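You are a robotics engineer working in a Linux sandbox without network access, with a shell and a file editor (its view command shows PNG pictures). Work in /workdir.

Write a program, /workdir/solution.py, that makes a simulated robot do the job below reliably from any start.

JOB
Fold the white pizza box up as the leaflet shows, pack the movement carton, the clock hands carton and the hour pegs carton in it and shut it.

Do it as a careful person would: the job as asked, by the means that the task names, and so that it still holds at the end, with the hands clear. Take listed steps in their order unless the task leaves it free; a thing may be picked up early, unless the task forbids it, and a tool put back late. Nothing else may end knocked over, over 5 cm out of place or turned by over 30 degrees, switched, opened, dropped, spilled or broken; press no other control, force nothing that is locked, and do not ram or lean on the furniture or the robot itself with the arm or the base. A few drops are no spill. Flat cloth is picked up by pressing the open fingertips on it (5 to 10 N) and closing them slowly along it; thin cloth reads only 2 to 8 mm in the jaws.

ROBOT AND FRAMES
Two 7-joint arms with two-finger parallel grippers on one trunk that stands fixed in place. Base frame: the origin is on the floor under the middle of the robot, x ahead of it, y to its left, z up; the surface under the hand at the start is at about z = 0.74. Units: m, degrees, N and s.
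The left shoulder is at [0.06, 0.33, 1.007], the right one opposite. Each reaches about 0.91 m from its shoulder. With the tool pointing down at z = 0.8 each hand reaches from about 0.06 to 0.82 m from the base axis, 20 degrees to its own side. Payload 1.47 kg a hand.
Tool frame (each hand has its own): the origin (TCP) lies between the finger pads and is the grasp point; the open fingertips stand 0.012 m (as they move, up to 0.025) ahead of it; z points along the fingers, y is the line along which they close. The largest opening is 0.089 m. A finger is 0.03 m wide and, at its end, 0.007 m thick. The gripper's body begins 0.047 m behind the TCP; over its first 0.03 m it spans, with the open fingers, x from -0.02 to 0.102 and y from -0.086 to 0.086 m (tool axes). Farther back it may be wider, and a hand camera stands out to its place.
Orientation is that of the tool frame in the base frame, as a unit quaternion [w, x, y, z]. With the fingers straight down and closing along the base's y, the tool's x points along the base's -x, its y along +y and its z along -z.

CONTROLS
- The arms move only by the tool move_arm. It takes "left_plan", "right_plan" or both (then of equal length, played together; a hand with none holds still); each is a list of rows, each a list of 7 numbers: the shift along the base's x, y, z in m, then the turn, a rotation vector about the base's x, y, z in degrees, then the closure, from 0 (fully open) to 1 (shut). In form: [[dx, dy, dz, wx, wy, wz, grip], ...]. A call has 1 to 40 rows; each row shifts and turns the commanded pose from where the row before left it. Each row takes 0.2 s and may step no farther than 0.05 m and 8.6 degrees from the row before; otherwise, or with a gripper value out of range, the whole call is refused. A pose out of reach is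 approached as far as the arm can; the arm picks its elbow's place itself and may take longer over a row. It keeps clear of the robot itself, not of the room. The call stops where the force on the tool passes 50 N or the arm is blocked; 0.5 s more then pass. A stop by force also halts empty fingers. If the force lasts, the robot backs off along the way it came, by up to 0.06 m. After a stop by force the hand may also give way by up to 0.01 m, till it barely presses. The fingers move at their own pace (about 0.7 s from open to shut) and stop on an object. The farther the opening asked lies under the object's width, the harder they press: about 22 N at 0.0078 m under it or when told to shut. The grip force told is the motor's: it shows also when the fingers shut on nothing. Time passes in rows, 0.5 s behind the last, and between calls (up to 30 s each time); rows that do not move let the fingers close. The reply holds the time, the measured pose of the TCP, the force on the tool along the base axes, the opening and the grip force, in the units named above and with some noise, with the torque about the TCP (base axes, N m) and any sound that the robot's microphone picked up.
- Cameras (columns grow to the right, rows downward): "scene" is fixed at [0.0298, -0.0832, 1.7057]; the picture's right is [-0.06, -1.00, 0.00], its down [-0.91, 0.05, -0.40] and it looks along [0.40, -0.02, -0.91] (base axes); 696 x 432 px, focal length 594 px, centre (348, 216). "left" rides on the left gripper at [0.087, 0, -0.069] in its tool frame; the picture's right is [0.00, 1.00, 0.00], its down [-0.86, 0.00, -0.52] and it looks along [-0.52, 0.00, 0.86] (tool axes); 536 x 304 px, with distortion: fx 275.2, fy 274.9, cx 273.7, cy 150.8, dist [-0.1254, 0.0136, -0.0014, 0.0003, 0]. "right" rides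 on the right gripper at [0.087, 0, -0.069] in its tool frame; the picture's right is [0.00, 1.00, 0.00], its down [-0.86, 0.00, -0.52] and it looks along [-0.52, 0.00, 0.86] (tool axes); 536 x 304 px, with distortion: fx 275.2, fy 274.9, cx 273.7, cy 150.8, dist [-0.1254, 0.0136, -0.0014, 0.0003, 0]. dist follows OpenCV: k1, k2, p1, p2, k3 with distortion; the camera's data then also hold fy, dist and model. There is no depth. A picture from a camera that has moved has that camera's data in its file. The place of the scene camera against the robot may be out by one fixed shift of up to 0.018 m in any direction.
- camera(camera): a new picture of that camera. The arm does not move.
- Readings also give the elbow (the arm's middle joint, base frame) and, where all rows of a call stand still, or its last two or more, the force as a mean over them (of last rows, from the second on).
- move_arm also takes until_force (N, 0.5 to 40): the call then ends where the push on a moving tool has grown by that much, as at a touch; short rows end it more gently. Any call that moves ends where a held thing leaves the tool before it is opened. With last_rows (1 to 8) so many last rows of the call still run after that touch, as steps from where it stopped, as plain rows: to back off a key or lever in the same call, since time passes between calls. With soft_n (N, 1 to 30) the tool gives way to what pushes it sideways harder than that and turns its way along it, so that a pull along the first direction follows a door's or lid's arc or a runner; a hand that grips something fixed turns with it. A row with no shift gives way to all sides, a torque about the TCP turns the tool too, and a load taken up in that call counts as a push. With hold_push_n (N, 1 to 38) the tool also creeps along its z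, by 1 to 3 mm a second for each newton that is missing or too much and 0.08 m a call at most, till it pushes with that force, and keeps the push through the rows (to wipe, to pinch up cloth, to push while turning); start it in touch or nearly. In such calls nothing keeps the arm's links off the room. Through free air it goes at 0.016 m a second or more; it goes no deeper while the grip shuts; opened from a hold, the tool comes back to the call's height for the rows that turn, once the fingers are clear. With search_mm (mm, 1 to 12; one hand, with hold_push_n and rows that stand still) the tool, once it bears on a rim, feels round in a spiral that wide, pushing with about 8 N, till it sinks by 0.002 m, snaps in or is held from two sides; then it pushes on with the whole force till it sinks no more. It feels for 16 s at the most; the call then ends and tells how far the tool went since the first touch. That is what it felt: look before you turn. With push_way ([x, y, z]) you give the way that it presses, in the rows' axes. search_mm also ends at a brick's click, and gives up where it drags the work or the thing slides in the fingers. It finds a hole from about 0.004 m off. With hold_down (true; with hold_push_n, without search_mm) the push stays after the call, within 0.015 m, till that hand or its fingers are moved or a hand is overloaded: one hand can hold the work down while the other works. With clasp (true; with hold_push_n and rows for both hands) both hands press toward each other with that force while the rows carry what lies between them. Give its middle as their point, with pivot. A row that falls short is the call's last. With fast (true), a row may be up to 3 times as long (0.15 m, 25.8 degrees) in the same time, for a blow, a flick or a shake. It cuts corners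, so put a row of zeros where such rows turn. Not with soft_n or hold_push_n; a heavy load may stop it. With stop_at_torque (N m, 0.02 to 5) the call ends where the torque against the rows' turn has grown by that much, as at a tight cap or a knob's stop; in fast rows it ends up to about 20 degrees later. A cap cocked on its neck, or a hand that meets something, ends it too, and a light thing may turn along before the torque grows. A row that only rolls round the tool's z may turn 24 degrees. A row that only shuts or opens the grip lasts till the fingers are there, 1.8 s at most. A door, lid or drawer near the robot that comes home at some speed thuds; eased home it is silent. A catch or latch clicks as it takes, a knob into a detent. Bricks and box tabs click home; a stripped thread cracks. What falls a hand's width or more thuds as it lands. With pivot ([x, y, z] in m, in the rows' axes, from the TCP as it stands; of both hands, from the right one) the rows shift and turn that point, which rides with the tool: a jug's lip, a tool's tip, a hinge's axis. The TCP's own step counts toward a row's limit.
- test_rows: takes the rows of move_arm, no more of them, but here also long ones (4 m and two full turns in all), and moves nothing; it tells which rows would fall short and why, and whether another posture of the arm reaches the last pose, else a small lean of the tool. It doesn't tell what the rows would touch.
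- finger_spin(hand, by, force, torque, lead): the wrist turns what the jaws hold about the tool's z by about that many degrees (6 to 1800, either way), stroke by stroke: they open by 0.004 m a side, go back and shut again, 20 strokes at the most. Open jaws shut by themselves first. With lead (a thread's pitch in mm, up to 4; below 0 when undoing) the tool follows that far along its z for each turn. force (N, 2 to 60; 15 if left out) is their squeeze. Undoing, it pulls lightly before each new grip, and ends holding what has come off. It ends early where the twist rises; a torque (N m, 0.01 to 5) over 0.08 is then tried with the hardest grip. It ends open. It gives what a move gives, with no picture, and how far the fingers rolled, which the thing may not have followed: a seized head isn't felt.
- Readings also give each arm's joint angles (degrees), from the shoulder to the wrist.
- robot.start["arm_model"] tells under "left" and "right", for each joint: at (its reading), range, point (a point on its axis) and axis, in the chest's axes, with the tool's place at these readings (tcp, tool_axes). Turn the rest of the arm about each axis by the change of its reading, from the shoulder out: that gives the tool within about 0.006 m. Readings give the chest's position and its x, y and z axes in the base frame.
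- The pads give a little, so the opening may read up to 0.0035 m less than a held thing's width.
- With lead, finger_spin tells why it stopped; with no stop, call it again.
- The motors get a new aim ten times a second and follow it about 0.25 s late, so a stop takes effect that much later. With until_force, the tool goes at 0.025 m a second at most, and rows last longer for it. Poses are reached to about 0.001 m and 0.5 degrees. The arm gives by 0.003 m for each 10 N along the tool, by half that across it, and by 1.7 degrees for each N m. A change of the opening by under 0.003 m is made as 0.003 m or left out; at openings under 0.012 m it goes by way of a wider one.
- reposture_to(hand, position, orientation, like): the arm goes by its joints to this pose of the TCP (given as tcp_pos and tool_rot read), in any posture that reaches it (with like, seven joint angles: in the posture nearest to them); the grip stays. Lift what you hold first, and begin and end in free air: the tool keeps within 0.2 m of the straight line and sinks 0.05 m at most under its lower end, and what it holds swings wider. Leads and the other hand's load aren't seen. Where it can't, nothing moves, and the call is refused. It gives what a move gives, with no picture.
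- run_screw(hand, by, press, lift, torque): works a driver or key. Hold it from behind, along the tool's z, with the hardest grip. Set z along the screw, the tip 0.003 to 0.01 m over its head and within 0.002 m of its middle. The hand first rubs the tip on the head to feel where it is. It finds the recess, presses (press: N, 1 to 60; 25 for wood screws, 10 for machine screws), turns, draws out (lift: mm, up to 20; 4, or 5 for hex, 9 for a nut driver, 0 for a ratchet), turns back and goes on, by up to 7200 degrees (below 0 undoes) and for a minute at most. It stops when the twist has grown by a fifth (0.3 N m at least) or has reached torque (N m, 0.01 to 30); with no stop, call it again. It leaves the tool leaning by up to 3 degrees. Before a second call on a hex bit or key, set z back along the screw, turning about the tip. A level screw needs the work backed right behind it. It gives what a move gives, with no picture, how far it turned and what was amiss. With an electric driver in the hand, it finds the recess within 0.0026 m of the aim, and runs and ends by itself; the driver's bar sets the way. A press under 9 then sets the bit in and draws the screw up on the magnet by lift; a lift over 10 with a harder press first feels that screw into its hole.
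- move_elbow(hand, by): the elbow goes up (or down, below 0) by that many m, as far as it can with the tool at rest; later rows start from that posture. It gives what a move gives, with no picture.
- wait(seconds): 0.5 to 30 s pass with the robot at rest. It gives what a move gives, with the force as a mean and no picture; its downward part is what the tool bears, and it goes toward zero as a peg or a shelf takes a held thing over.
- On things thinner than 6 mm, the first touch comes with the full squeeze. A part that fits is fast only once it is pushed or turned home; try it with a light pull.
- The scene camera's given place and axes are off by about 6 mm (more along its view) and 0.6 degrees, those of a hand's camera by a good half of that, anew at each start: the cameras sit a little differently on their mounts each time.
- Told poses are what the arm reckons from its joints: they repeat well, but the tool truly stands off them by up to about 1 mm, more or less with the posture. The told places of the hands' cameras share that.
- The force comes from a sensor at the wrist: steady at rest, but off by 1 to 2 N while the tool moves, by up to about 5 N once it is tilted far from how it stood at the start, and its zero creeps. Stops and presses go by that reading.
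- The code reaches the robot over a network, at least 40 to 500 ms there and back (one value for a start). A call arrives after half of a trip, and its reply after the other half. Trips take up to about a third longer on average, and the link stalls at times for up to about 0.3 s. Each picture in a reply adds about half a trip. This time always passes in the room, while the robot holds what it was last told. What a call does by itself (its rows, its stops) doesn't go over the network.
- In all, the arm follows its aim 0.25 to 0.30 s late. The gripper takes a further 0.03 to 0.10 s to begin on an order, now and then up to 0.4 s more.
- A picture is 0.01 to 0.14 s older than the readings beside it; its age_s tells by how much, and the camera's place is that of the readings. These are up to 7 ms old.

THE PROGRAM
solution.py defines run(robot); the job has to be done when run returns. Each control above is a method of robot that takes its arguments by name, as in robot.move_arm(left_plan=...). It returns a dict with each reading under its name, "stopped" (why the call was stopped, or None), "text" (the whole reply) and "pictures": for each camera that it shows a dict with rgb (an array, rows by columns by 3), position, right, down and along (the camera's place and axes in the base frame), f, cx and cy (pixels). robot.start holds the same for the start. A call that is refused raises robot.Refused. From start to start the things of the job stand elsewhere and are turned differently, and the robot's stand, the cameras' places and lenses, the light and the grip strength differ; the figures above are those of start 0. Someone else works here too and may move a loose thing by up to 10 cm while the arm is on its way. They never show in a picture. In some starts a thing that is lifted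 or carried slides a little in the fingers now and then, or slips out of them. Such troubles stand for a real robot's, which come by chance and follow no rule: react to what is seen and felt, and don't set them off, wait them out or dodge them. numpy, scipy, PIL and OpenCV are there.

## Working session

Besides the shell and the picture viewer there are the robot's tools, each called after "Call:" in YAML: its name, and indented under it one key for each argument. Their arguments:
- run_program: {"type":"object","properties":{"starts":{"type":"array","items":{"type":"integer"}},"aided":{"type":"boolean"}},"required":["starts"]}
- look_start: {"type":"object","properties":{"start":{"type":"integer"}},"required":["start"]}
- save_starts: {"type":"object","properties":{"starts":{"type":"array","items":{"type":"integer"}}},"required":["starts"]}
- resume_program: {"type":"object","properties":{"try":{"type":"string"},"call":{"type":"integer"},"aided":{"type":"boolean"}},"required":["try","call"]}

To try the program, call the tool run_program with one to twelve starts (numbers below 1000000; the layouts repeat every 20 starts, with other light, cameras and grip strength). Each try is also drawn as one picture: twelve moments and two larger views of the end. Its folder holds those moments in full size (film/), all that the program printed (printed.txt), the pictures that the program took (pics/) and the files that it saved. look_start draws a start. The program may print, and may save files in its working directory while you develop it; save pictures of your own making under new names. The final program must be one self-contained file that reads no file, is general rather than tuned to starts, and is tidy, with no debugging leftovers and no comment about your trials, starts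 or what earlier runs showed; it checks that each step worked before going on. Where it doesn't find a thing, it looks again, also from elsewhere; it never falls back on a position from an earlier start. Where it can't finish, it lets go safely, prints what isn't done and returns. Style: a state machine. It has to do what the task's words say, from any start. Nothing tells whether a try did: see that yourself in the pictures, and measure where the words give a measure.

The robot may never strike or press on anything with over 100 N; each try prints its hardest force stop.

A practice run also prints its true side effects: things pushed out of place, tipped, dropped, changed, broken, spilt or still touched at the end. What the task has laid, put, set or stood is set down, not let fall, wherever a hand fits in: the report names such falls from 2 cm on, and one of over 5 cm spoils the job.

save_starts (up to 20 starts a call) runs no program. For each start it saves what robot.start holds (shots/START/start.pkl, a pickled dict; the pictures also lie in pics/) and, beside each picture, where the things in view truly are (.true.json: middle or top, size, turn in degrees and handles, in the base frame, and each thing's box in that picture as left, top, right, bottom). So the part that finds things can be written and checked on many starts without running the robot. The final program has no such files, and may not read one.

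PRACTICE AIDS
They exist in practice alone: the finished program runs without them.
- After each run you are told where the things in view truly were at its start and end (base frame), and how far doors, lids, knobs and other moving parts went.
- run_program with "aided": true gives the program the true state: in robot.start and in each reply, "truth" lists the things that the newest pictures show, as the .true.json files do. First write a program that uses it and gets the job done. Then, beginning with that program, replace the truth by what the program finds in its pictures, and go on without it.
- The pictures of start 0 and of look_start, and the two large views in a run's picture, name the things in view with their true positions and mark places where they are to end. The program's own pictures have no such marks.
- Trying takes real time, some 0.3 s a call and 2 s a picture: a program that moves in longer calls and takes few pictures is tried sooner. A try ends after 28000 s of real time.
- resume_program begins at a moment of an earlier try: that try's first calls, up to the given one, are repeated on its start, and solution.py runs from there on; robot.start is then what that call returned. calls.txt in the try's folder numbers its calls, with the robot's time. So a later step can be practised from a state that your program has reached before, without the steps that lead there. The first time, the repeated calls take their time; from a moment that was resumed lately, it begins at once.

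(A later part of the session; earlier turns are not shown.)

```bash
cd /workdir; cat src/f_hand.py src/g_plan.py; cat dev/hook.py dev/log.sh
```

```text
# ---------------------------------------------------------------- moving a hand

JOINT_STIFFNESS = vec(1500, 1500, 1000, 1000, 1000, 800, 800)
TOOL_GIVE = vec(0.15, 0.15, 0.3)


class Hand:
    """One arm. play() takes poses in world axes; everything else is in the box's axes."""

    def __init__(self, job, name):
        self.job, self.name = job, name
        self.model = job.robot.start["arm_model"][name]
        self.chest = vec(*job.robot.start["chest position"]) * 1000 - TABLE
        self.shoulder = self.chest + vec(*self.model["point"][1]) * 1000
        self.side = np.sign(self.shoulder[1])
        self.mount = np.zeros(8)
        self.opening = min(self.told.opening, FULL_OPENING)
        self.holding = False

    def reading(self, key):
        return np.array(self.job.reply[f"{self.name}_{key}"], float)

    @property
    def told(self):
        axes = Rotation.from_quat(np.roll(self.reading("tool_rot"), -1)).as_matrix()
        return Pose(self.reading("tcp_pos") * 1000 - TABLE, axes, float(self.reading("width")) * 1000)

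    @property
    def now(self):
        return self.told.shifted(vec(*self.mount[6:], 0))

    def is_near(self, pose):
        return (np.linalg.norm(pose.tcp - self.now.tcp) < 12 and pose.opening == self.opening
                and np.linalg.norm(turn_of(pose.axes @ self.now.axes.T)) < 4)

    def grips(self, width):
        return abs(self.told.opening - width) < 5 and self.reading("grasp_force") > 4

    def joints(self):
        """A point on each joint's axis and that axis, as the arm stands."""
        axes, origin, points, ways = np.eye(3), self.chest, [], []
        for angle, at, point, axis in zip(self.reading("joint angles"), self.model["at"],
                                          np.array(self.model["point"]) * 1000, unit(np.array(self.model["axis"]))):
            points.append(axes @ point + origin)
            ways.append(axes @ axis)
            axes = axes @ turn(axis, angle - at)
            origin = points[-1] - axes @ point
        return np.array(points), np.array(ways)

    def balls(self):
        points = self.joints()[0]
        return arm_balls(*self.now, points[5], points[3])

    def roll(self):
        aside = (self.joints()[0][5] - self.now.tcp) @ self.now.axes
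        return heading_of(-aside)

    def raise_elbow(self):
        """The elbow drifts aside as the arm moves; bring it back up, where plans take it to be."""
        if np.linalg.norm(arm_posture(self.shoulder, *self.now[:2])[1] - self.joints()[0][3]) > 50:
            self.job.call("move_elbow", hand=self.name, by=0.2)

    def bearing(self, point):
        return heading_of(point - self.shoulder)

    def compliance(self):
        """The mm that the tool gives for each N on it, in world axes."""
        points, ways = self.joints()
        levers, axes = np.cross(ways, self.now.tip() - points).T, self.now.axes
        return 1.05 * ((levers / JOINT_STIFFNESS) @ levers.T / 1000 + (axes * TOOL_GIVE) @ axes.T)

    def world_aim(self):
        """The commanded pose: where the tool would stand if nothing pushed it."""
        force = self.reading("force")
        bend = self.compliance() @ force if np.linalg.norm(force) > 1.6 else 0
        return self.now.shifted(-bend).opened(self.opening)

    def play(self, poses, step=40, swing=8, start=None, carrying=False, **options):
        """Move through poses in rows of at most step mm and swing degrees, as steps from start if
        that is given. True if the move ended at a touch that was asked for."""
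        last, rows = start or self.world_aim(), []
        for pose in poses:
            shift, rotation = pose.tcp - last.tcp, turn_of(pose.axes @ last.axes.T)
            count = max(1, math.ceil(max(np.linalg.norm(shift) / step, np.linalg.norm(rotation) / swing) - 1e-6))
            grip = np.clip(1 - pose.opening / FULL_OPENING, 0, 1)
            rows += [[*map(float, [*shift / count / 1000, *rotation / count, grip])]] * count
            last = pose
        self.opening, self.holding = last.opening, options.get("hold_down", False)
        while rows:
            reply = self.job.call("move_arm", **{f"{self.name}_plan": rows[:40]}, **options)
            stopped = reply["stopped"] or ""
            for key in reply:
                if "out of reach" in key:
                    self.job.planner.wariness += 25 * ("other arm" in reply[key])
                    raise Trouble(f"the {self.name} hand fell short in {reply[key]}")
            if "as was asked" in stopped:
                return True
            if stopped and (carrying or "left the tool" not in stopped):
                raise Trouble(stopped)
            rows = rows[int(re.search(r"row (\d+)", stopped).group(1)) if stopped else 40:]
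        return False

    @property
    def place(self):
        return self.job.box.place

    @property
    def pose(self):
        return self.now.in_local(self.place)

    @property
    def aim(self):
        return self.world_aim().in_local(self.place)

    @property
    def force(self):
        return self.reading("force") @ turn(Z, self.place[2])

    def give(self, force):
        axes = turn(Z, self.place[2])
        return axes.T @ self.compliance() @ axes @ force

    def move(self, poses, start=None, push=None, **options):
        """Move through poses; with push, the hand also creeps on till it pushes with that force."""
        if push is not None:
            options.update(hold_push_n=float(np.linalg.norm(push)),
                           push_way=[*map(float, turn(Z, self.place[2]) @ unit(push))])
        return self.play([pose.in_world(self.place) for pose in poses],
                         start=start and start.in_world(self.place), **options)

    def shift(self, by, **options):
        return self.move([self.aim.shifted(by)], **options)

    def lower_to(self, pose):
        """Come down to a pose that should be in free air, ready to stop on anything in the way."""
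        for _ in range(2):
            if not self.move([pose], step=10, until_force=6):
                return
        raise Trouble(f"the {self.name} hand met something on its way down")

    def touch_down(self, pose, force=3, step=3):
        """Feel for the surface that the hand should meet at a pose. A moving arm may read a force
        in free air, so a touch well above the pose only counts if it comes again and again."""
        for _ in range(4):
            if not self.move([pose.shifted(-9 * Z)], step=step, until_force=force):
                raise Trouble(f"the {self.name} hand felt nothing under it")
            if self.pose.tcp[2] < pose.tcp[2] + 2:
                return
        raise Trouble(f"the {self.name} hand met something on its way down")

    def come_down_on(self, pose):
        self.move([withdrawn(pose, 65)])
        self.lower_to(withdrawn(pose, 18))
        self.touch_down(pose, force=4, step=4)

    def press(self, force, rows, **options):
        """Press straight down from a touch. Creeping all the way up to a force overshoots, so most
        of it is built up by bending the arm."""
        way = -unit(self.give(Z))
        for share in (0.4, 0.9):
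            self.shift(self.give(-Z * max(share * force - self.force[2], 0)), step=4)
        self.move([self.aim] * rows, push=-force * way[2] * way, **options)

    def hold(self, pose, force):
        """Press the box down with the fingertips and keep pressing."""
        self.come_down_on(pose)
        self.press(force, 3, hold_down=True)

    def lift_off(self):
        """Take the push off before drawing back, so that nothing is dragged along."""
        pose = self.now.opened(self.opening)
        self.play([pose, pose, pose.shifted(8 * Z), withdrawn(pose.shifted(8 * Z))])

    def retreat(self):
        """Let go of whatever the hand was doing, and take it up out of the way."""
        if self.holding:
            self.lift_off()
        elif self.now.tip()[2] < HOVER - 10:
            pose = self.now.opened(self.opening)
            if self.opening < self.now.opening - 3:
                pose = pose.opened(min(self.now.opening + 12, FULL_OPENING))
                self.play([pose] * 3)
            self.play([raised(pose)], step=15)

    def view(self):
        picture = self.job.robot.camera(camera=self.name)["pictures"][self.name]
        balls = np.vstack([np.column_stack([hand.balls(), RADII]) for hand in self.job.hands])
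        return View(picture, self.mount, balls, self.job.around)


# ---------------------------------------------------------------- choosing hands, places and routes

AMPLE = 24
HOVER = 125
Choice = namedtuple("Choice", "hand poses cost detail")
Plan = namedtuple("Plan", "score margin place work hold")


def raised(pose, height=HOVER):
    return pose.shifted(Z * max(0, height - pose.tip()[2]))


def withdrawn(pose, height=HOVER):
    """A pose drawn back along the fingers till their tips are that high."""
    return pose.shifted(pose.axes[:, 2] / pose.axes[2, 2] * max(0, height - pose.tip()[2]))


def sweep(start, goal, twist):
    """Poses from start to goal that roll about the tool's axis by about that twist."""
    tilt = np.cross(start.axes[:, 2], goal.axes[:, 2])
    angle = math.degrees(math.atan2(np.linalg.norm(tilt), start.axes[:, 2] @ goal.axes[:, 2]))
    rest = (turn(unit(tilt), angle) @ start.axes).T @ goal.axes
    twist += wrap(heading_of(rest[:, 0]) - twist)
    count = math.ceil(max(np.linalg.norm(goal.tcp - start.tcp) / 45, math.hypot(angle, twist) / 7.9, 1))
    return [Pose(start.tcp + (goal.tcp - start.tcp) * share,
                 turn(unit(tilt), angle * share) @ start.axes @ turn(Z, twist * share), goal.opening)
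            for share in np.arange(1, count + 1) / count]


class Planner:
    """Judges poses by their margin: the mm by which they keep clear of limits and obstacles."""

    def __init__(self, job):
        self.job = job
        self.wariness = 0  # further mm that the arms keep between them

    def margins(self, hand, poses, places=np.zeros((1, 3)), passing=False):
        """For poses in box axes, at each place of the box: margins, and the arm's balls."""
        turns = np.array([turn(Z, yaw) for yaw in places[:, 2]])
        tcps, axes, openings = map(np.array, zip(*poses))
        tcps = tcps @ turns.transpose(0, 2, 1) + (places * (1, 1, 0))[:, None]
        axes = turns[:, None] @ axes
        wrist, elbow, _, slack = arm_posture(hand.shoulder, tcps, axes, 180 if passing else 145)
        balls = arm_balls(tcps, axes, np.broadcast_to(openings, slack.shape), wrist, elbow)
        gaps = [np.linalg.norm((balls - other.shoulder)[..., :2], axis=-1) - 65 for other in self.job.hands]
        gaps = [np.where(np.arange(len(RADII)) < HAND, gap, 1e3) for gap in gaps]
        if self.job.around:
            leaflet, low = self.job.around.room(balls)
            on_table = np.where(balls[..., 2] < 15, balls[..., 0] - self.job.around.edge + 20, 1e3)
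            gaps += [leaflet, low + 14, on_table]
        return np.minimum(slack + 20 * passing, (np.minimum.reduce(gaps) - RADII).min(-1)), balls

    def reach(self, hand, poses):
        """The margin of poses in world axes, whatever low things lie on the table."""
        tcps, axes, openings = map(np.array, zip(*poses))
        wrist, elbow, _, slack = arm_posture(hand.shoulder, tcps, axes)
        return min(slack.min(), (self.job.around.room(arm_balls(tcps, axes, openings, wrist, elbow))[0] - RADII).min())

    def clearance(self, hand, pose):
        """The margin of a pose in world axes, with the other hand where it is."""
        margins, balls = self.margins(hand, [pose])
        return min(margins.min(), *(arm_gap(balls, other.balls()).min() for other in self.job.hands if other is not hand))

    def margins_of(self, choices, places):
        return np.column_stack([self.margins(c.hand, c.poses, places)[0].min(1) for c in choices])

    def best_at(self, place, works, holds):
        """The best way to work, and to hold with the other hand, with the box at this place."""
        best = Plan(-np.inf, -np.inf, place, None, None)
        for worker in self.job.hands:
            options = [hold for hold in holds if hold.hand is not worker]
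            if options:
                poses = [pose for hold in options for pose in hold.poses]
                held, held_balls = self.margins(options[0].hand, poses, place[None])
                held, costs = held.reshape(len(options), -1).min(1), vec(*(hold.cost for hold in options))
                held_balls = held_balls.reshape(len(options), -1, len(RADII), 3)
            for work in (work for work in works if work.hand is worker):
                margin, balls = self.margins(worker, work.poses, place[None])
                margin, hold, cost = min(margin.min(), AMPLE), None, work.cost
                if holds:
                    useful = np.flatnonzero(np.minimum(held, margin) - costs - cost > best.score) if options else []
                    if not len(useful):
                        continue
                    gaps = 0.7 * (arm_gap(held_balls[useful], balls).reshape(len(useful), -1).min(1) - self.wariness)
                    both = np.minimum(np.minimum(held[useful], gaps), margin)
                    k = (both - costs[useful]).argmax()
                    margin, hold, cost = both[k], options[useful[k]], cost + costs[useful[k]]
                if margin - cost > best.score:
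                    best = Plan(margin - cost, margin, place, work, hold)
        return best

    def free_places(self):
        """Places to which the box can slide straight without meeting anything or tipping."""
        box, around = self.job.box, self.job.around
        outline = box.but(place=(0, 0, 0)).points()[::3]

        def room(place):
            leaflet, low = around.room(to_world(place, outline))
            return min(leaflet.min(), low.min())

        least = min(room(box.place) - 1, 14)
        places = []
        for place in itertools.product(np.arange(110, 310, 15) + around.edge, range(-380, 60, 20), range(-24, 25, 8)):
            change = place - box.place
            change[2] = wrap(change[2])
            if (to_world(place, -140 * Y)[0] > around.edge + 90 and room(place) > 20
                    and all(room(box.place + share * change) > least for share in (0.1, 0.25, 0.5, 0.75))):
                places.append(place)
        return np.array(places).reshape(-1, 3)

    def best(self, works, holds):
        """The best plan, with the box where it lies if that is good enough."""
        here = self.job.box.place
        best = self.best_at(here, works, holds)
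        places = self.free_places() if best.margin < 8 else []
        if len(places):
            trouble = 6 + np.linalg.norm((places - here) * (1, 1, 3), axis=1) / 40
            bounds = (self.margins_of(works, places).clip(max=AMPLE) - [w.cost for w in works]).max(1) - trouble
            for i in np.argsort(-bounds)[:250]:
                if bounds[i] <= best.score or best.margin > 18:
                    break
                plan = self.best_at(places[i], works, holds)
                if plan.score - trouble[i] > best.score:
                    best = plan._replace(score=plan.score - trouble[i])
        return best

    def route(self, hand, start, roll, goal, other_balls, height=None):
        """Margin and poses of the best way from start to goal, by default high over the box."""
        tallest = max(outline[:, 2].max() for outline in self.job.box.outlines()) if self.job.box else 0
        height = height or max(HOVER - 15, tallest + 40)
        first, last = raised(start, height), raised(goal, height)
        twist = roll - arm_posture(hand.shoulder, *last[:2])[2]
        routes = [sweep(first, last, twist)]
        for via in (vec(400, last.tcp[1], height + 70), vec(420, hand.side * 300, height + 90)):
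            there, turned = (Pose(via, turn(Z, hand.bearing(via) - hand.bearing(end.tcp)) @ end.axes, end.opening)
                             for end in (first, last))
            routes.append(sweep(first, there, 0) + sweep(there, turned, twist) + sweep(turned, last, 0))
        judged = []
        for cost, poses in enumerate(routes):
            poses = [first, *poses, goal]
            margins, balls = self.margins(hand, poses, passing=True)
            margin = min(margins.min(), arm_gap(balls, other_balls).min(), AMPLE)
            judged.append((margin - 5 * cost, poses))
        return max(judged, key=lambda entry: entry[0])

    def routes(self, goals):
        """Moves, one hand at a time, that bring hands to their goals (world axes); a hand that is
        in the way goes aside first."""
        left, right = self.job.hands
        rests = {hand: self.job.rest_pose(hand) for hand in self.job.hands if not hand.holding}
        best = (-np.inf, [])
        for aside in ([], [left], [right], [left, right], [right, left]):
            if best[0] > 10 or any(hand not in rests for hand in aside):
                continue
            for order in itertools.permutations(goals):
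                state = {hand: (hand.world_aim(), hand.roll(), hand.balls()) for hand in self.job.hands}
                score, moves = AMPLE, []
                for hand, goal in [(hand, rests[hand]) for hand in aside] + [(hand, goals[hand]) for hand in order]:
                    margin, poses = self.route(hand, *state[hand][:2], goal, state[right if hand is left else left][2])
                    wrist, elbow, roll, _ = arm_posture(hand.shoulder, *goal[:2])
                    state[hand] = (goal, roll, arm_balls(*goal, wrist, elbow))
                    score = min(score, margin)
                    moves.append((hand, poses))
                if score - 2 * len(aside) > best[0]:
                    best = (score - 2 * len(aside), moves)
        if best[0] < -30:
            raise Trouble("there is no clear way for the hands")
        return best[1]




# ================================================================ DEV HOOK
import pickle, base64, time, traceback, zlib
np.set_printoptions(precision=1, suppress=True, linewidth=220)
_LOG=[]
def log(*a):
    if not _LOG: _LOG.append(open('log.txt','w'))
    _LOG[0].write(' '.join(str(x) for x in a)+'\n'); _LOG[0].flush()
_print=print
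def print(*a): log('PRINT',*a); _print(*a)
def _name(n): return n.replace('white pizza box ','').replace('left','far').replace('right','near').replace('lid wing','wing').replace('lid flap','flap')
def _short(n): return ''.join(w[0] for w in n.split()) if ' ' in n and n!='far wing' else {'far wing':'fwi'}.get(n,n)
class Spy:
    def __init__(s,robot):
        s.r=robot; s.start=robot.start; s.Refused=robot.Refused; s.n=OPT.get('call',0); s.T={}; s.fresh={}; s.job=None; s.t=0; s.looks=0
        if 'left_tcp_pos' not in s.start: s.start={**s.start,**robot.wait(seconds=0.5)}; s.n+=1
    def __getattr__(s,m):
        def f(**k):
            rep=getattr(s.r,m)(**k); s.n+=1
            for t in rep.get('truth') or []:
                s.T[_name(t['name'])]=t; s.fresh[_name(t['name'])]=t
            if m=='camera': return rep
            s.t=rep.get('time',s.t)
            job=s.job; job.reply=rep
            fr=[x.name for x in traceback.extract_stack()[:-1] if x.name not in('call','play','move','shift','f','_mv2')][-1]
            t=f"  [{s.n}] {s.t:.0f} {fr}"
            for h in job.hands:
                if h.name+'_plan' in k or (m!='move_arm' and h.now.tip()[2]<100):
                    p,F=(h.pose,h.force) if job.box else (h.now,h.reading('force'))
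                    t+=f" {h.name[0]}{p.tip()} F{F} w{p.opening:.0f}"+(f" mean {np.linalg.norm(rep[h.name+'_mean force']):.0f}" if 'hold_push_n' in k and h.name+'_mean force' in rep else '')
            if m=='move_elbow':
                h=[h for h in job.hands if h.name==k['hand']][0]; t+=f" {h.name} elbow off {np.linalg.norm(arm_posture(h.shoulder,*h.now[:2])[1]-h.joints()[0][3]):.0f}"
            if rep.get('stopped'): t+=' STOP '+('touch' if 'as was asked' in rep['stopped'] else rep['stopped'][:200])
            for key in rep:
                if 'heard' in key or 'reach' in key: t+=f' {key}={rep[key]}'
            if fr!='fly' or 'STOP' in t or 'reach' in t: log(t)
            return rep
        return f
def true_box(spy,belief):
    ang={n:float(spy.T[n]['now']) for n in NAMES[1:] if n in spy.T}
    b=Box((0,0,0),belief.angles|ang); ns=[n for n in NAMES[1:] if n in spy.fresh]
    if len(ns)<3: return None
    A=b.points(np.array([NAMES.index(n) for n in ns]),np.array([PANELS[n].hinge for n in ns]))[:,:2]
    B=np.array([spy.fresh[n]['pivot'][:2] for n in ns])*1000
    w=np.array([0.05 if 'wing' in n or 'ear' in n else 1 for n in ns])[:,None]
    am,bm=(A*w).sum(0)/w.sum(),(B*w).sum(0)/w.sum(); a,c=(A-am)*w,B-bm
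    yaw=math.degrees(math.atan2((a[:,0]*c[:,1]-a[:,1]*c[:,0]).sum(),(a*c).sum()))
    return b.but(place=vec(*(bm-turn(Z,yaw)[:2,:2]@am),yaw))
_View=View.__init__
def _vi(self,picture,mount,balls,around=None):
    _View(self,picture,mount,balls,around); p=dict(picture); p['rgb']=cv2.imencode('.png',p['rgb'])[1]; self.raw=(p,mount,balls,around and around.leaflet,around and around.edge)
View.__init__=_vi
_view=Hand.view
def _hv(self):
    spy=self.job.robot
    if getattr(spy,'lastview',-9)!=spy.n: spy.fresh={}
    v=_view(self); spy.lastview=spy.n; return v
Hand.view=_hv
_read=read_box
def report(spy,box,tb,names):
    d=box.place-tb.place
    return f"err {d[0]:.1f} {d[1]:.1f} {wrap(d[2]):.2f} "+' '.join(f"{_short(n)} {box.angles[n]:.0f}/{tb.angles[n]:.0f}" for n in NAMES[1:] if n in names or abs(box.angles[n]-tb.angles[n])>4)
def read_box(views,box,guesses):
    spy=SPY[0]; t=time.process_time(); got,lead=_read(views,box,guesses); names=guesses[0] if guesses else []; t=time.process_time()-t
    tb=true_box(spy,got or box) if spy.T else None
    pickle.dump(dict(views=[v.raw for v in views],box=(box.place,box.angles),guesses=guesses,true=tb and (tb.place,tb.angles),T=spy.fresh,got=got and (got.place,got.angles)),open(f'look_{spy.n:04d}.pkl','wb'))
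    if got is None: log(f' LOOK {spy.n} FAILED')
    else: log(f' LOOK {spy.n} seen {share_seen(views,got):.2f}'+(f' lead {lead:.0f}' if guesses else '')+f' moved {got.place-box.place}',report(spy,got,tb,names) if tb else ' '.join(f"{_short(n)} {got.angles[n]:.0f}" for n in names))
    return (tb,99) if OPT.get('truth') and tb else (got,lead)
_fit=fit_box
def fit_box(views,box,*a,**k):
    r=_fit(views,box,*a,**k)
    if k.get('mounts'):
        spy=SPY[0]; pickle.dump(dict(views=[v.raw for v in views],box=(box.place,box.angles),T=spy.T),open(f'survey_{spy.n:04d}.pkl','wb'))
        log(' SEEN',[tuple(int(x.sum()) for x in edge_tally([v],r,2.5))[::-1] for v in views])
    return r
_fc=find_carton
def find_carton(views,box,carton,*floors):
    s=_fc(views,box,carton,*floors); spy=SPY[0]; t=spy.T.get(carton.name)
    pickle.dump(dict(views=[v.raw for v in views],carton=carton.name,floors=floors,box=(box.place,box.angles),T=spy.fresh),open(f'carton_{spy.n:04d}.pkl','wb'))
    log(' CARTON',spy.n,carton.name[:5],s and f'{s.place.round()} floor {s.floor:.0f} h {s.size[2]:.0f} misfit {s.misfit:.1f}',t and f"true {np.array(t['centre'])*1000-TABLE} {t['yaw']} {t['tilt']}"); return s
_fa=find_askew
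def find_askew(views,box,carton,*last):
    s=_fa(views,box,carton,*last); spy=SPY[0]; t=spy.T.get(carton.name)
    pickle.dump(dict(views=[v.raw for v in views],carton=carton.name,floors=(),box=(box.place,box.angles),T=spy.fresh),open(f'carton_{spy.n:04d}.pkl','wb'))
    log(' ASKEW',spy.n,len(views),carton.name[:5],s and f'{s.middle.round()} yaw {s.place[2]:.0f} tilt {np.linalg.norm(s.tilt):.0f} h {s.size[2]:.0f} misfit {s.misfit:.1f}',t and f"true {np.array(t['centre'])*1000-TABLE} {t['yaw']} {t['tilt']}"); return s
_best=Planner.best
def _describe(c):
    if c is None: return '-'
    p=c.poses[-1]; z=p.axes[:,2]
    return f"{c.hand.name} cam{math.degrees(math.atan2(p.axes[1,0],p.axes[0,0])):.0f} lean{math.degrees(math.acos(min(1,-z[2]))):.0f}@{math.degrees(math.atan2(-z[1],-z[0])):.0f} {p.tip().round()}"
def _b(self,works,holds,*a,**k):
    t=time.process_time(); p=_best(self,works,holds,*a,**k)
    log(f" PLAN margin {p.margin:.0f} box {self.job.box.place}",'' if p.place is self.job.box.place else f'-> {p.place}','work',_describe(p.work),'hold',_describe(p.hold),f'{time.process_time()-t:.1f}s'); return p
Planner.best=_b
SPY=[]
_init=Job.__init__
def _ji(self,robot):
    spy=Spy(robot); SPY.append(spy); spy.job=self; _init(self,spy)
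    if OPT.get('state'):
        s=pickle.loads(zlib.decompress(base64.b64decode(OPT['state'])))
        self.box=Box(*s['box']); self.around=Surroundings.__new__(Surroundings); self.around.__dict__=s['around']; self.around.free=self.around.free.astype(np.float32)
        self.cartons={k:Sighting(*v) for k,v in s['cartons'].items()}; self.packed=s.get('packed',[]); spy.T=s['T']
        for h,m,o in zip(self.hands,s['mounts'],s['openings']): h.mount[:]=m; h.opening=o
        STATES[:]=STATES[s['index']:]
    if 'only' in OPT: STATES[:]=[x for x in STATES if _ALL.index(x.name) in (0,11,12,13)]
    if 'last' in OPT: STATES[:]=[x for x in STATES if _ALL.index(x.name)<=OPT['last']]
Job.__init__=_ji
_ALL=[s.name for s in STATES]
def save_state(job,index):
    a=dict(job.around.__dict__); a['free']=np.round(a['free'].clip(-4,120)).astype(np.int8)
    pickle.dump(dict(index=index,call=job.robot.n,time=job.robot.t,box=(job.box.place,job.box.angles),around=a,cartons={k:tuple(v) for k,v in job.cartons.items()},T=job.robot.T,packed=job.packed,
                     mounts=[h.mount for h in job.hands],openings=[h.opening for h in job.hands],start={k:v for k,v in job.robot.start.items() if k not in('pictures','truth','text')}),open(f'state_{index:02d}.pkl','wb'))
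_attempt=attempt
def attempt(job,state):
    i=_ALL.index(state.name); spy=job.robot
    log(f'STATE {i} {state.name} try {job.tries} call {spy.n} t {spy.t:.0f} {time.strftime("%H:%M:%S")}')
    try: ok=_attempt(job,state)
    except BaseException: log(traceback.format_exc()); raise
    if i==0 and job.box and job.around:
        tb=true_box(spy,job.box) if spy.T else None
        log(' SURVEY',job.box.place,tb and report(spy,job.box,tb,[]),'edge',job.around.edge,'leaflet',job.around.leaflet,*[h.mount for h in job.hands])
    if ok: save_state(job,i+1); log(' DONE',spy.n)
    else:
        log('FAILED',state.name)
        if job.tries>=OPT.get('tries',9): job.tries=99
    return ok

def peek(job,names,cams=('scene','left','right'),tag=''):
    spy=job.robot; spy.fresh={}
    for c in cams:
        spy.camera(camera=c)
        if all(n in spy.fresh for n in names): break
    log('   TRUE',tag,*(f"{_short(n)} {spy.fresh[n]['now']:.0f}" if n in spy.fresh else f'{_short(n)} ?' for n in names))
def sync(job):
    spy=job.robot; spy.fresh={}
    for c in ('scene','left','right'): spy.camera(camera=c)
    job.box=true_box(spy,job.box) or job.box
STRIP=['front wall','wall top','inner wall','near side','far side','near front ear','far front ear']
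#!/bin/bash
# log.sh RUNPREFIX [grep-v pattern]
cd /workdir; for d in runs/$1*; do echo "== $d"; if [ "$2" = "s" ]; then grep -v '^  \[' $d/log.txt; else cat $d/log.txt; fi | sed 's/\[ */[/g; s/  */ /g; s/ \]/]/g' | cut -c1-${3:-200}; done
```

```bash
cd /workdir; cat src/h_folds.py
```

```text
# ---------------------------------------------------------------- folding motions, in box axes
#
# A flap is taken off the table by the pad of one open finger: the pad's corner presses on the
# cut edge, rolls it up by friction, and the other corner is twisted under it. `side` (1 or -1)
# says at which end of the crease the hand's camera is.

FINGER_HALF, FINGER_THICK = 15, 7
SET_SHARE = 0.64  # the share of a further bend that a crease keeps
Scoop = namedtuple("Scoop", "force down opening lean twist roll back")
FLAP_SCOOP = Scoop(force=9, down=4.5, opening=FULL_OPENING, lean=3.5, twist=5, roll=7, back=3)
STRIP_SCOOP = Scoop(force=7, down=1, opening=62, lean=8, twist=8, roll=11, back=4)


def pad_at(spot, axes, opening, way, corner=0):
    """The end of the pad of the finger that stands toward way, at a spot."""
    return Pose.of_tip(spot, axes, opening, (corner, np.sign(axes[:, 1] @ way) * opening / 2, 0))


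def back_at(spot, axes, way, offset=FINGER_THICK):
    """The end of the shut fingers' back that faces way, at a spot."""
    return Pose.of_tip(spot, axes, 0, (0, np.sign(axes[:, 1] @ way) * offset, 0))


def press_at(spot, axes):
    """The shut fingers over a spot, with their lowest edge at its height."""
    return Pose.of_tip(spot, axes, 0).shifted(Z * (abs(axes[2]) @ (FINGER_HALF, FINGER_THICK, 0)))


class Flap(namedtuple("Flap", "hinge out length side")):
    """A part of the blank that lies on the table beyond a crease, and how the hand meets it."""

    @property
    def crease(self):
        return np.cross(Z, self.out)

    def along(self, angle):
        return self.out * cos(angle) + Z * sin(angle)

    def underside(self, angle, reach):
        return self.hinge + HALF_CARD * (Z + self.along(angle - 90)) + reach * self.along(angle)

    def axes(self, lean, twist=0, roll=0):
        return turn(Z, twist) @ turn(self.out, roll) @ tool_axes(self.side * self.crease, self.out, lean)

    def corner(self, which, opening):
        return self.side * vec(which * FINGER_HALF, opening / 2, 0)

    def contact(self, angle, lean, overlap):
        """Where the fingertips are when they bear on the flap, overlapping it by so much."""
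        if angle < 90 - lean:
            return self.underside(angle, self.length) + overlap * self.axes(lean)[:, 2]
        return self.underside(angle, self.length - overlap)

    def ready_pose(self, scoop):
        spot = self.hinge + FINGER_HALF * self.crease + (self.length + 5) * self.out
        return Pose.of_tip(spot, self.axes(scoop.lean, scoop.twist), scoop.opening, self.corner(1, scoop.opening))

    def under_pose(self, edge, scoop, lean, depth, share):
        """The pad's leading corner under an edge; share is how much of the roll is left."""
        axes = self.axes(lean, -scoop.back * share, scoop.roll * share)
        return Pose.of_tip(edge + depth * axes[:, 2] - FINGER_HALF * self.crease, axes, scoop.opening,
                           self.corner(-1, scoop.opening))

    def arc_pose(self, angle, lean=12):
        overlap = ramp(angle, (36, 90 - lean), (6, 11))
        opening = ramp(angle, (70, 115), (FLAP_SCOOP.opening, 27))
        return pad_at(self.contact(angle, lean, overlap), self.axes(lean), opening, self.out)

    def press_pose(self, angle):
        return back_at(self.contact(angle, 0, 8), self.axes(0), -self.out)

    def pressed_angle(self, hand):
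        tip = hand.pose.tip((0, -self.side * FINGER_THICK, 0)) - self.hinge - HALF_CARD * Z
        out, up = tip @ self.out, tip[2]
        return math.degrees(math.atan2(up, out) + math.asin(HALF_CARD / math.hypot(up, out))) % 360


def get_under(hand, flap, scoop, path):
    """Scoop the flap's edge off the table and lead it along the path, pushing on it."""
    ready, push = flap.ready_pose(scoop), -scoop.force * flap.out
    first, second = flap.corner(1, scoop.opening), flap.corner(-1, scoop.opening)
    hand.move([ready.shifted(62 * Z)])
    hand.lower_to(ready.shifted(5 * Z))
    hand.touch_down(ready, force=2, step=2)
    sunk = hand.aim.shifted(-Z * max(0, hand.give(scoop.down * Z - push)[2]))
    hand.move([sunk] * 6, push=push)
    rolls, twists = np.linspace(0, 1, round(scoop.roll / 1.8) + 1)[1:], np.linspace(0, 1, scoop.back + 1)[1:]
    aim = hand.aim
    hand.move([aim.turned(turn(flap.out, scoop.roll * s), second).shifted(Z * s * scoop.roll / 22)
               for s in rolls], push=push)
    aim = hand.aim
    hand.move([aim.turned(turn(Z, -(scoop.twist + scoop.back) * s), first) for s in twists], push=push)
    hand.move(path, start=path[0], push=push)
    if hand.force @ flap.out < 2 or abs((hand.pose.tcp - path[-1].tcp) @ flap.out) > 9:
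        raise Trouble("the edge slipped off the finger")


def lift_flap(hand, flap, scoop, top):
    """Take a flat flap off the table and bend it up to top degrees."""
    first = math.degrees(3.2 / flap.length)
    get_under(hand, flap, scoop, [
        flap.under_pose(flap.underside(angle, flap.length), scoop, ramp(angle, (first, 22), (scoop.lean, 12)),
                        ramp(angle, (first, 36), (3, 6)), ramp(angle, (first, 30), (1, 0)))
        for angle in np.linspace(first, 36, 11)])
    hand.move([flap.arc_pose(angle).shifted(hand.give(ramp(angle, (36, 125), (6, 4.5)) * flap.along(angle + 90)))
               for angle in np.linspace(36, top, 10)[1:]])
    hand.job.call("wait", seconds=1)
    hand.shift(15 * flap.out + 45 * Z)


def overbend(hand, flap, goal, most):
    """Bend a raised flap on to goal degrees, with at most so much force, and let it spring back."""
    hand.move([raised(flap.press_pose(15), 75)])
    hand.lower_to(flap.press_pose(15))
    hand.move([flap.press_pose(angle) for angle in np.linspace(15, min(135, goal), 9)[1:]])
    for _ in range(7):
        angle = flap.pressed_angle(hand)
        if angle > goal - 1.5 or hand.force[2] > most:
            break
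        hand.shift(flap.press_pose(min(goal + 1, angle + 9)).tcp - hand.pose.tcp, step=3)
    inward = flap.along(flap.pressed_angle(hand) + 90)
    if hand.force @ inward < -7:
        hand.move([hand.pose.shifted(hand.give(7 * inward)).opened(0)])
    hand.job.call("wait", seconds=4)
    reached = flap.pressed_angle(hand)
    hand.move([flap.press_pose(angle) for angle in np.linspace(reached, min(reached, 85), 6)[1:]])
    hand.shift(45 * Z)
    return reached


class Ear(namedtuple("Ear", "across end camera")):
    """An ear of a standing side: across points to that side, end to the ear."""

    def pose(self, angle):
        """The shut fingers behind the ear. At first they lean away from the side, so as not to push
        it over; then they rise, to carry the ear over the floor's slots."""
        along = self.end * cos(angle) - self.across * sin(angle)
        inward = -self.across * cos(angle) - self.end * sin(angle)
        axes = tool_axes(self.camera, self.across, ramp(angle, (45, 90), (12, 0)))
        depth = FINGER_HALF * abs(inward @ axes[:, 0]) + FINGER_THICK * abs(inward @ axes[:, 1]) + HALF_CARD
        spot = 96.5 * self.across + 88 * self.end + 36 * along - depth * inward
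        return press_at(spot + Z * ramp(angle, (50, 115), (6, 23)), axes)


def turn_ear_in(hand, ear, start, top):
    hand.move([withdrawn(ear.pose(start), 62)])
    hand.lower_to(ear.pose(start))
    if hand.move([ear.pose(angle) for angle in np.linspace(start, top, 16)[1:]], until_force=12):
        raise Trouble("the ear is caught")
    hand.job.call("wait", seconds=3)
    hand.move([ear.pose(angle) for angle in np.linspace(top, 70, 5)[1:]] + [raised(ear.pose(70), 75)])


class Strip(Flap):
    """The front wall, its top and the inner wall. `wall` is the front wall's angle, `knee` the
    sum of the two folds at its top."""

    def inner_wall(self, wall, top, knee, reach):
        return (self.hinge + HALF_CARD * (Z + self.along(wall + knee - 90)) + 49 * self.along(wall)
                + 7.1 * self.along(wall + top) + reach * self.along(wall + knee))

    def end(self, wall, knee, back=0):
        return self.inner_wall(wall, knee - min(knee / 2, 12), knee, 45 - back)

    def knee_pose(self, wall, knee, lean, overlap):
        axes = self.axes(lean)
        spot = self.end(wall, knee) + overlap * axes[:, 2] if wall + knee < 90 - lean else self.end(wall, knee, overlap)
        return pad_at(spot, axes, STRIP_SCOOP.opening, Y)

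    def curl_pose(self, wall, knee, reach=36):
        top, lean = min(knee - 10, 90), ramp(knee, (110, 170), (0, -12))
        spot = (self.inner_wall(wall, top, knee, reach) if wall + knee > 90
                else self.inner_wall(wall, top, knee, 45) - 9 * Z)
        return back_at(spot, self.axes(lean), -Y, ramp(wall + knee + lean, (176, 184), (7, -7)))

    def wall_pose(self, wall, opening):
        overlap = ramp(wall, (50, 89), (8, 5))
        return pad_at(self._replace(length=49).contact(wall, 15, overlap), self.axes(15), opening, Y)

    def jaw_pose(self, knee, lean, most_top=82):
        """One pad behind the upright front wall, the other on the inner wall."""
        axes = self.axes(lean)
        spot, across = self.inner_wall(90, min(0.65 * knee, most_top), knee, 36), self.side * axes[:, 1]
        opening = (93.3 - spot[1]) / across[1] if lean >= 0 else (vec(0, 93.3, 50) - spot) @ across
        return pad_at(spot, axes, opening, -Y)


def crease_strip(hand, strip, scoop):
    """Take the flat strip off the table so that the folds at the wall's top give first."""
    get_under(hand, strip, scoop, [
        strip.under_pose(strip.end(11 - 10 * s, 14 - 8 * s), scoop, 5 + 3 * s, 6 - 1.5 * s, s)
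        for s in np.linspace(1, 0, 7)])
    stations = np.array([(11, 14, 5, 6), (16, 25, 2, 6), (20, 37, 0, 6), (23, 50, -3, 7),
                         (32, 65, -3, 10), (55, 55, 0, 12), (88, 48, 0, 12)], float)
    hand.move([strip.knee_pose(*between) for a, b in zip(stations, stations[1:])
               for between in np.linspace(a, b, 4)[1:]])
    hand.job.call("wait", seconds=1.5)
    hand.move([strip.knee_pose(wall, knee, 0, 12) for wall, knee in ((75, 40), (60, 30), (45, 22))])
    hand.shift(vec(0, 20, 40))


def curl_strip(hand, strip):
    """Push the front wall up against the ears and curl the inner wall over them. Pressing close
    to the wall first makes its top fold rather than the weaker crease beyond."""
    def over(y, height):
        return Pose.of_tip((0, y, height), strip.axes(0), 0)

    hand.move([over(175, 130), over(175, 65)])
    hand.move([strip.curl_pose(wall, ramp(wall, (40, 80), (25, 42)), ramp(wall, (55, 89), (36, 22)))
               for wall in np.linspace(42, 89, 8)])
    hand.move([over(76, height) for height in np.linspace(70, 48, 12)])
    hand.job.call("wait", seconds=2)
    hand.move([over(*spot) for spot in ((76, 53), (69, 53), (62, 52), (54, 49), (46, 46))])
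    hand.move([strip.curl_pose(89, knee) for knee in np.linspace(105, 174, 15)])
    hand.job.call("wait", seconds=3)
    hand.shift(vec(0, -18, 4))
    hand.shift(90 * Z)


def roll_strip(hand, strip):
    """Stand the curled strip up and squeeze the inner wall down past the floor."""
    hand.move([strip.wall_pose(38, 67).shifted(70 * Z), strip.wall_pose(38, 67)])
    hand.move([strip.wall_pose(wall, 67) for wall in np.linspace(46, 89, 8)]
              + [strip.wall_pose(89, opening) for opening in (59, 52, 46, 46)])
    hand.move([strip.jaw_pose(knee, ramp(knee, (90, 125, 155), (15, 5, -12))) for knee in np.linspace(90, 155, 17)[1:]])
    hand.move([strip.jaw_pose(165, -12, 72)] * 3)
    pinch = strip.jaw_pose(180, -12, 72).opened(0)
    hand.move([pinch] * 3)
    hand.job.call("wait", seconds=1.5)
    hand.move([pinch.shifted(-6 * Z)] * 2)
    hand.move([pinch.shifted(-3 * Z).opened(max(36, hand.now.opening + 16))] * 2)
    hand.shift(vec(0, -5, 80))


def lock_strip(hand, strip, spots):
    """Pinch the doubled wall at its foot and press it home at some spots along it. Gives how
    thick it was and how high it stands at most."""
    def astride(height, opening):
        return Pose.of_tip((0, 88.5, height), strip.axes(-4), opening)

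    hand.move([astride(70, 31)])
    hand.lower_to(astride(9, 31))
    hand.move([astride(9, 0)] * 4)
    thickness, heights = hand.now.opening, []
    hand.move([astride(9, 31)] * 2)
    hand.shift(70 * Z)
    for x in spots:
        hand.move([Pose.of_tip((x, 85, height), strip.axes(0), 0) for height in (80, 80, 80, 64)])
        hand.touch_down(Pose.of_tip((x, 85, 55), strip.axes(0), 0))
        hand.press(28, 8)
        heights.append(hand.pose.tip()[2])
        hand.shift(45 * Z)
    return thickness, max(heights)


# The lid. `back` is the back wall's angle, `lid` and `flap` those of the next two creases, and
# `lift` the lid's angle to the table while both back creases give.

LID_LENGTH = 174.8
FRONT_VIEW = Pose.of_tip((0, 190, 180), tool_axes(X, Y, 20), 50)


def lid_way(angle):
    return vec(0, -cos(angle), sin(angle))


def lid_point(back, lid, reach, outside=HALF_CARD):
    return (vec(0, -91.6, HALF_CARD) + 49.1 * lid_way(back) + reach * lid_way(back + lid)
            + outside * lid_way(back + lid - 90))


def flap_point(back, lid, flap, reach):
    angle = back + lid + flap
    return lid_point(back, lid, 173.3, 0) + reach * lid_way(angle) + HALF_CARD * lid_way(angle - 90)


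def back_and_lid(lift):
    lid = max(min(0.43 * lift, 14), lift - 90)
    return lift - lid, lid


def hook_pose(camera, lift, flap, lean=None):
    """The outer pad under the half raised flap."""
    lean = ramp(lift, (0, 35), (32, 5)) if lean is None else lean
    return pad_at(flap_point(*back_and_lid(lift), flap + 5, 19), tool_axes(camera, -Y, lean), 60, -Y)


def shove_pose(back, lid, lean, overlap):
    """The shut fingers' narrow side behind the lid's free edge."""
    axes = tool_axes(-Y, -Y, lean)
    spot = (lid_point(back, lid, LID_LENGTH) + overlap * axes[:, 2] if back + lid < 90 - lean
            else lid_point(back, lid, LID_LENGTH - overlap))
    return Pose.of_tip(spot, axes, 0, (-FINGER_HALF, 0, 0))


def raise_pose(lift):
    return shove_pose(*back_and_lid(lift), ramp(lift, (40, 90), (42, 30)), ramp(lift, (20, 70, 127), (16, 20, 25)))


def lower_pose(lid):
    return shove_pose(90, lid, 32, LID_LENGTH - 90 / sin(lid))


def stop_pose(y, z):
    """Open fingers as a stop behind the back wall."""
    return Pose.of_tip((0, y, z), tool_axes(-Y, -Y, 12), 80, (-FINGER_HALF, 0, 0))


def tuck_pose(camera, lid, flap, opening=56):
    """One pad on the flap, the other finger on the lid."""
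    spot = flap_point(90, lid, flap, 24)
    spans = spot - np.array([lid_point(90, lid, reach) for reach in np.linspace(60, 170, 221)])
    span = spans[abs(np.linalg.norm(spans, axis=1) - opening).argmin()]
    lean = min(-12, math.degrees(math.atan2(span[2], span[1])))
    return pad_at(spot, tool_axes(camera, -Y, lean), opening, Y)


def catch_pose(camera, flap):
    return pad_at(flap_point(90, 68, flap, 24), tool_axes(camera, -Y, -15), 50, Y)


def hook_lid(hand, camera, flap):
    """Lift the flat lid by its flap till the back creases give, and let it down again. The flap is
    bent a little further on the way, for its spring to keep it from sliding off the pad."""
    under = hook_pose(camera, 0, flap)
    hand.move([under.shifted(vec(0, -18, 70))])
    hand.lower_to(under.shifted(-18 * Y))
    hand.move([under], step=6)
    hand.move([hook_pose(camera, lift, flap + min(lift, 10)) for lift in np.linspace(0, 100, 22)[1:]])
    hand.job.call("wait", seconds=3)
    hand.move([hook_pose(camera, lift, flap, 5) for lift in np.linspace(100, 40, 8)[1:]])
    hand.shift(60 * Z)
    hand.shift(-130 * Y)
```

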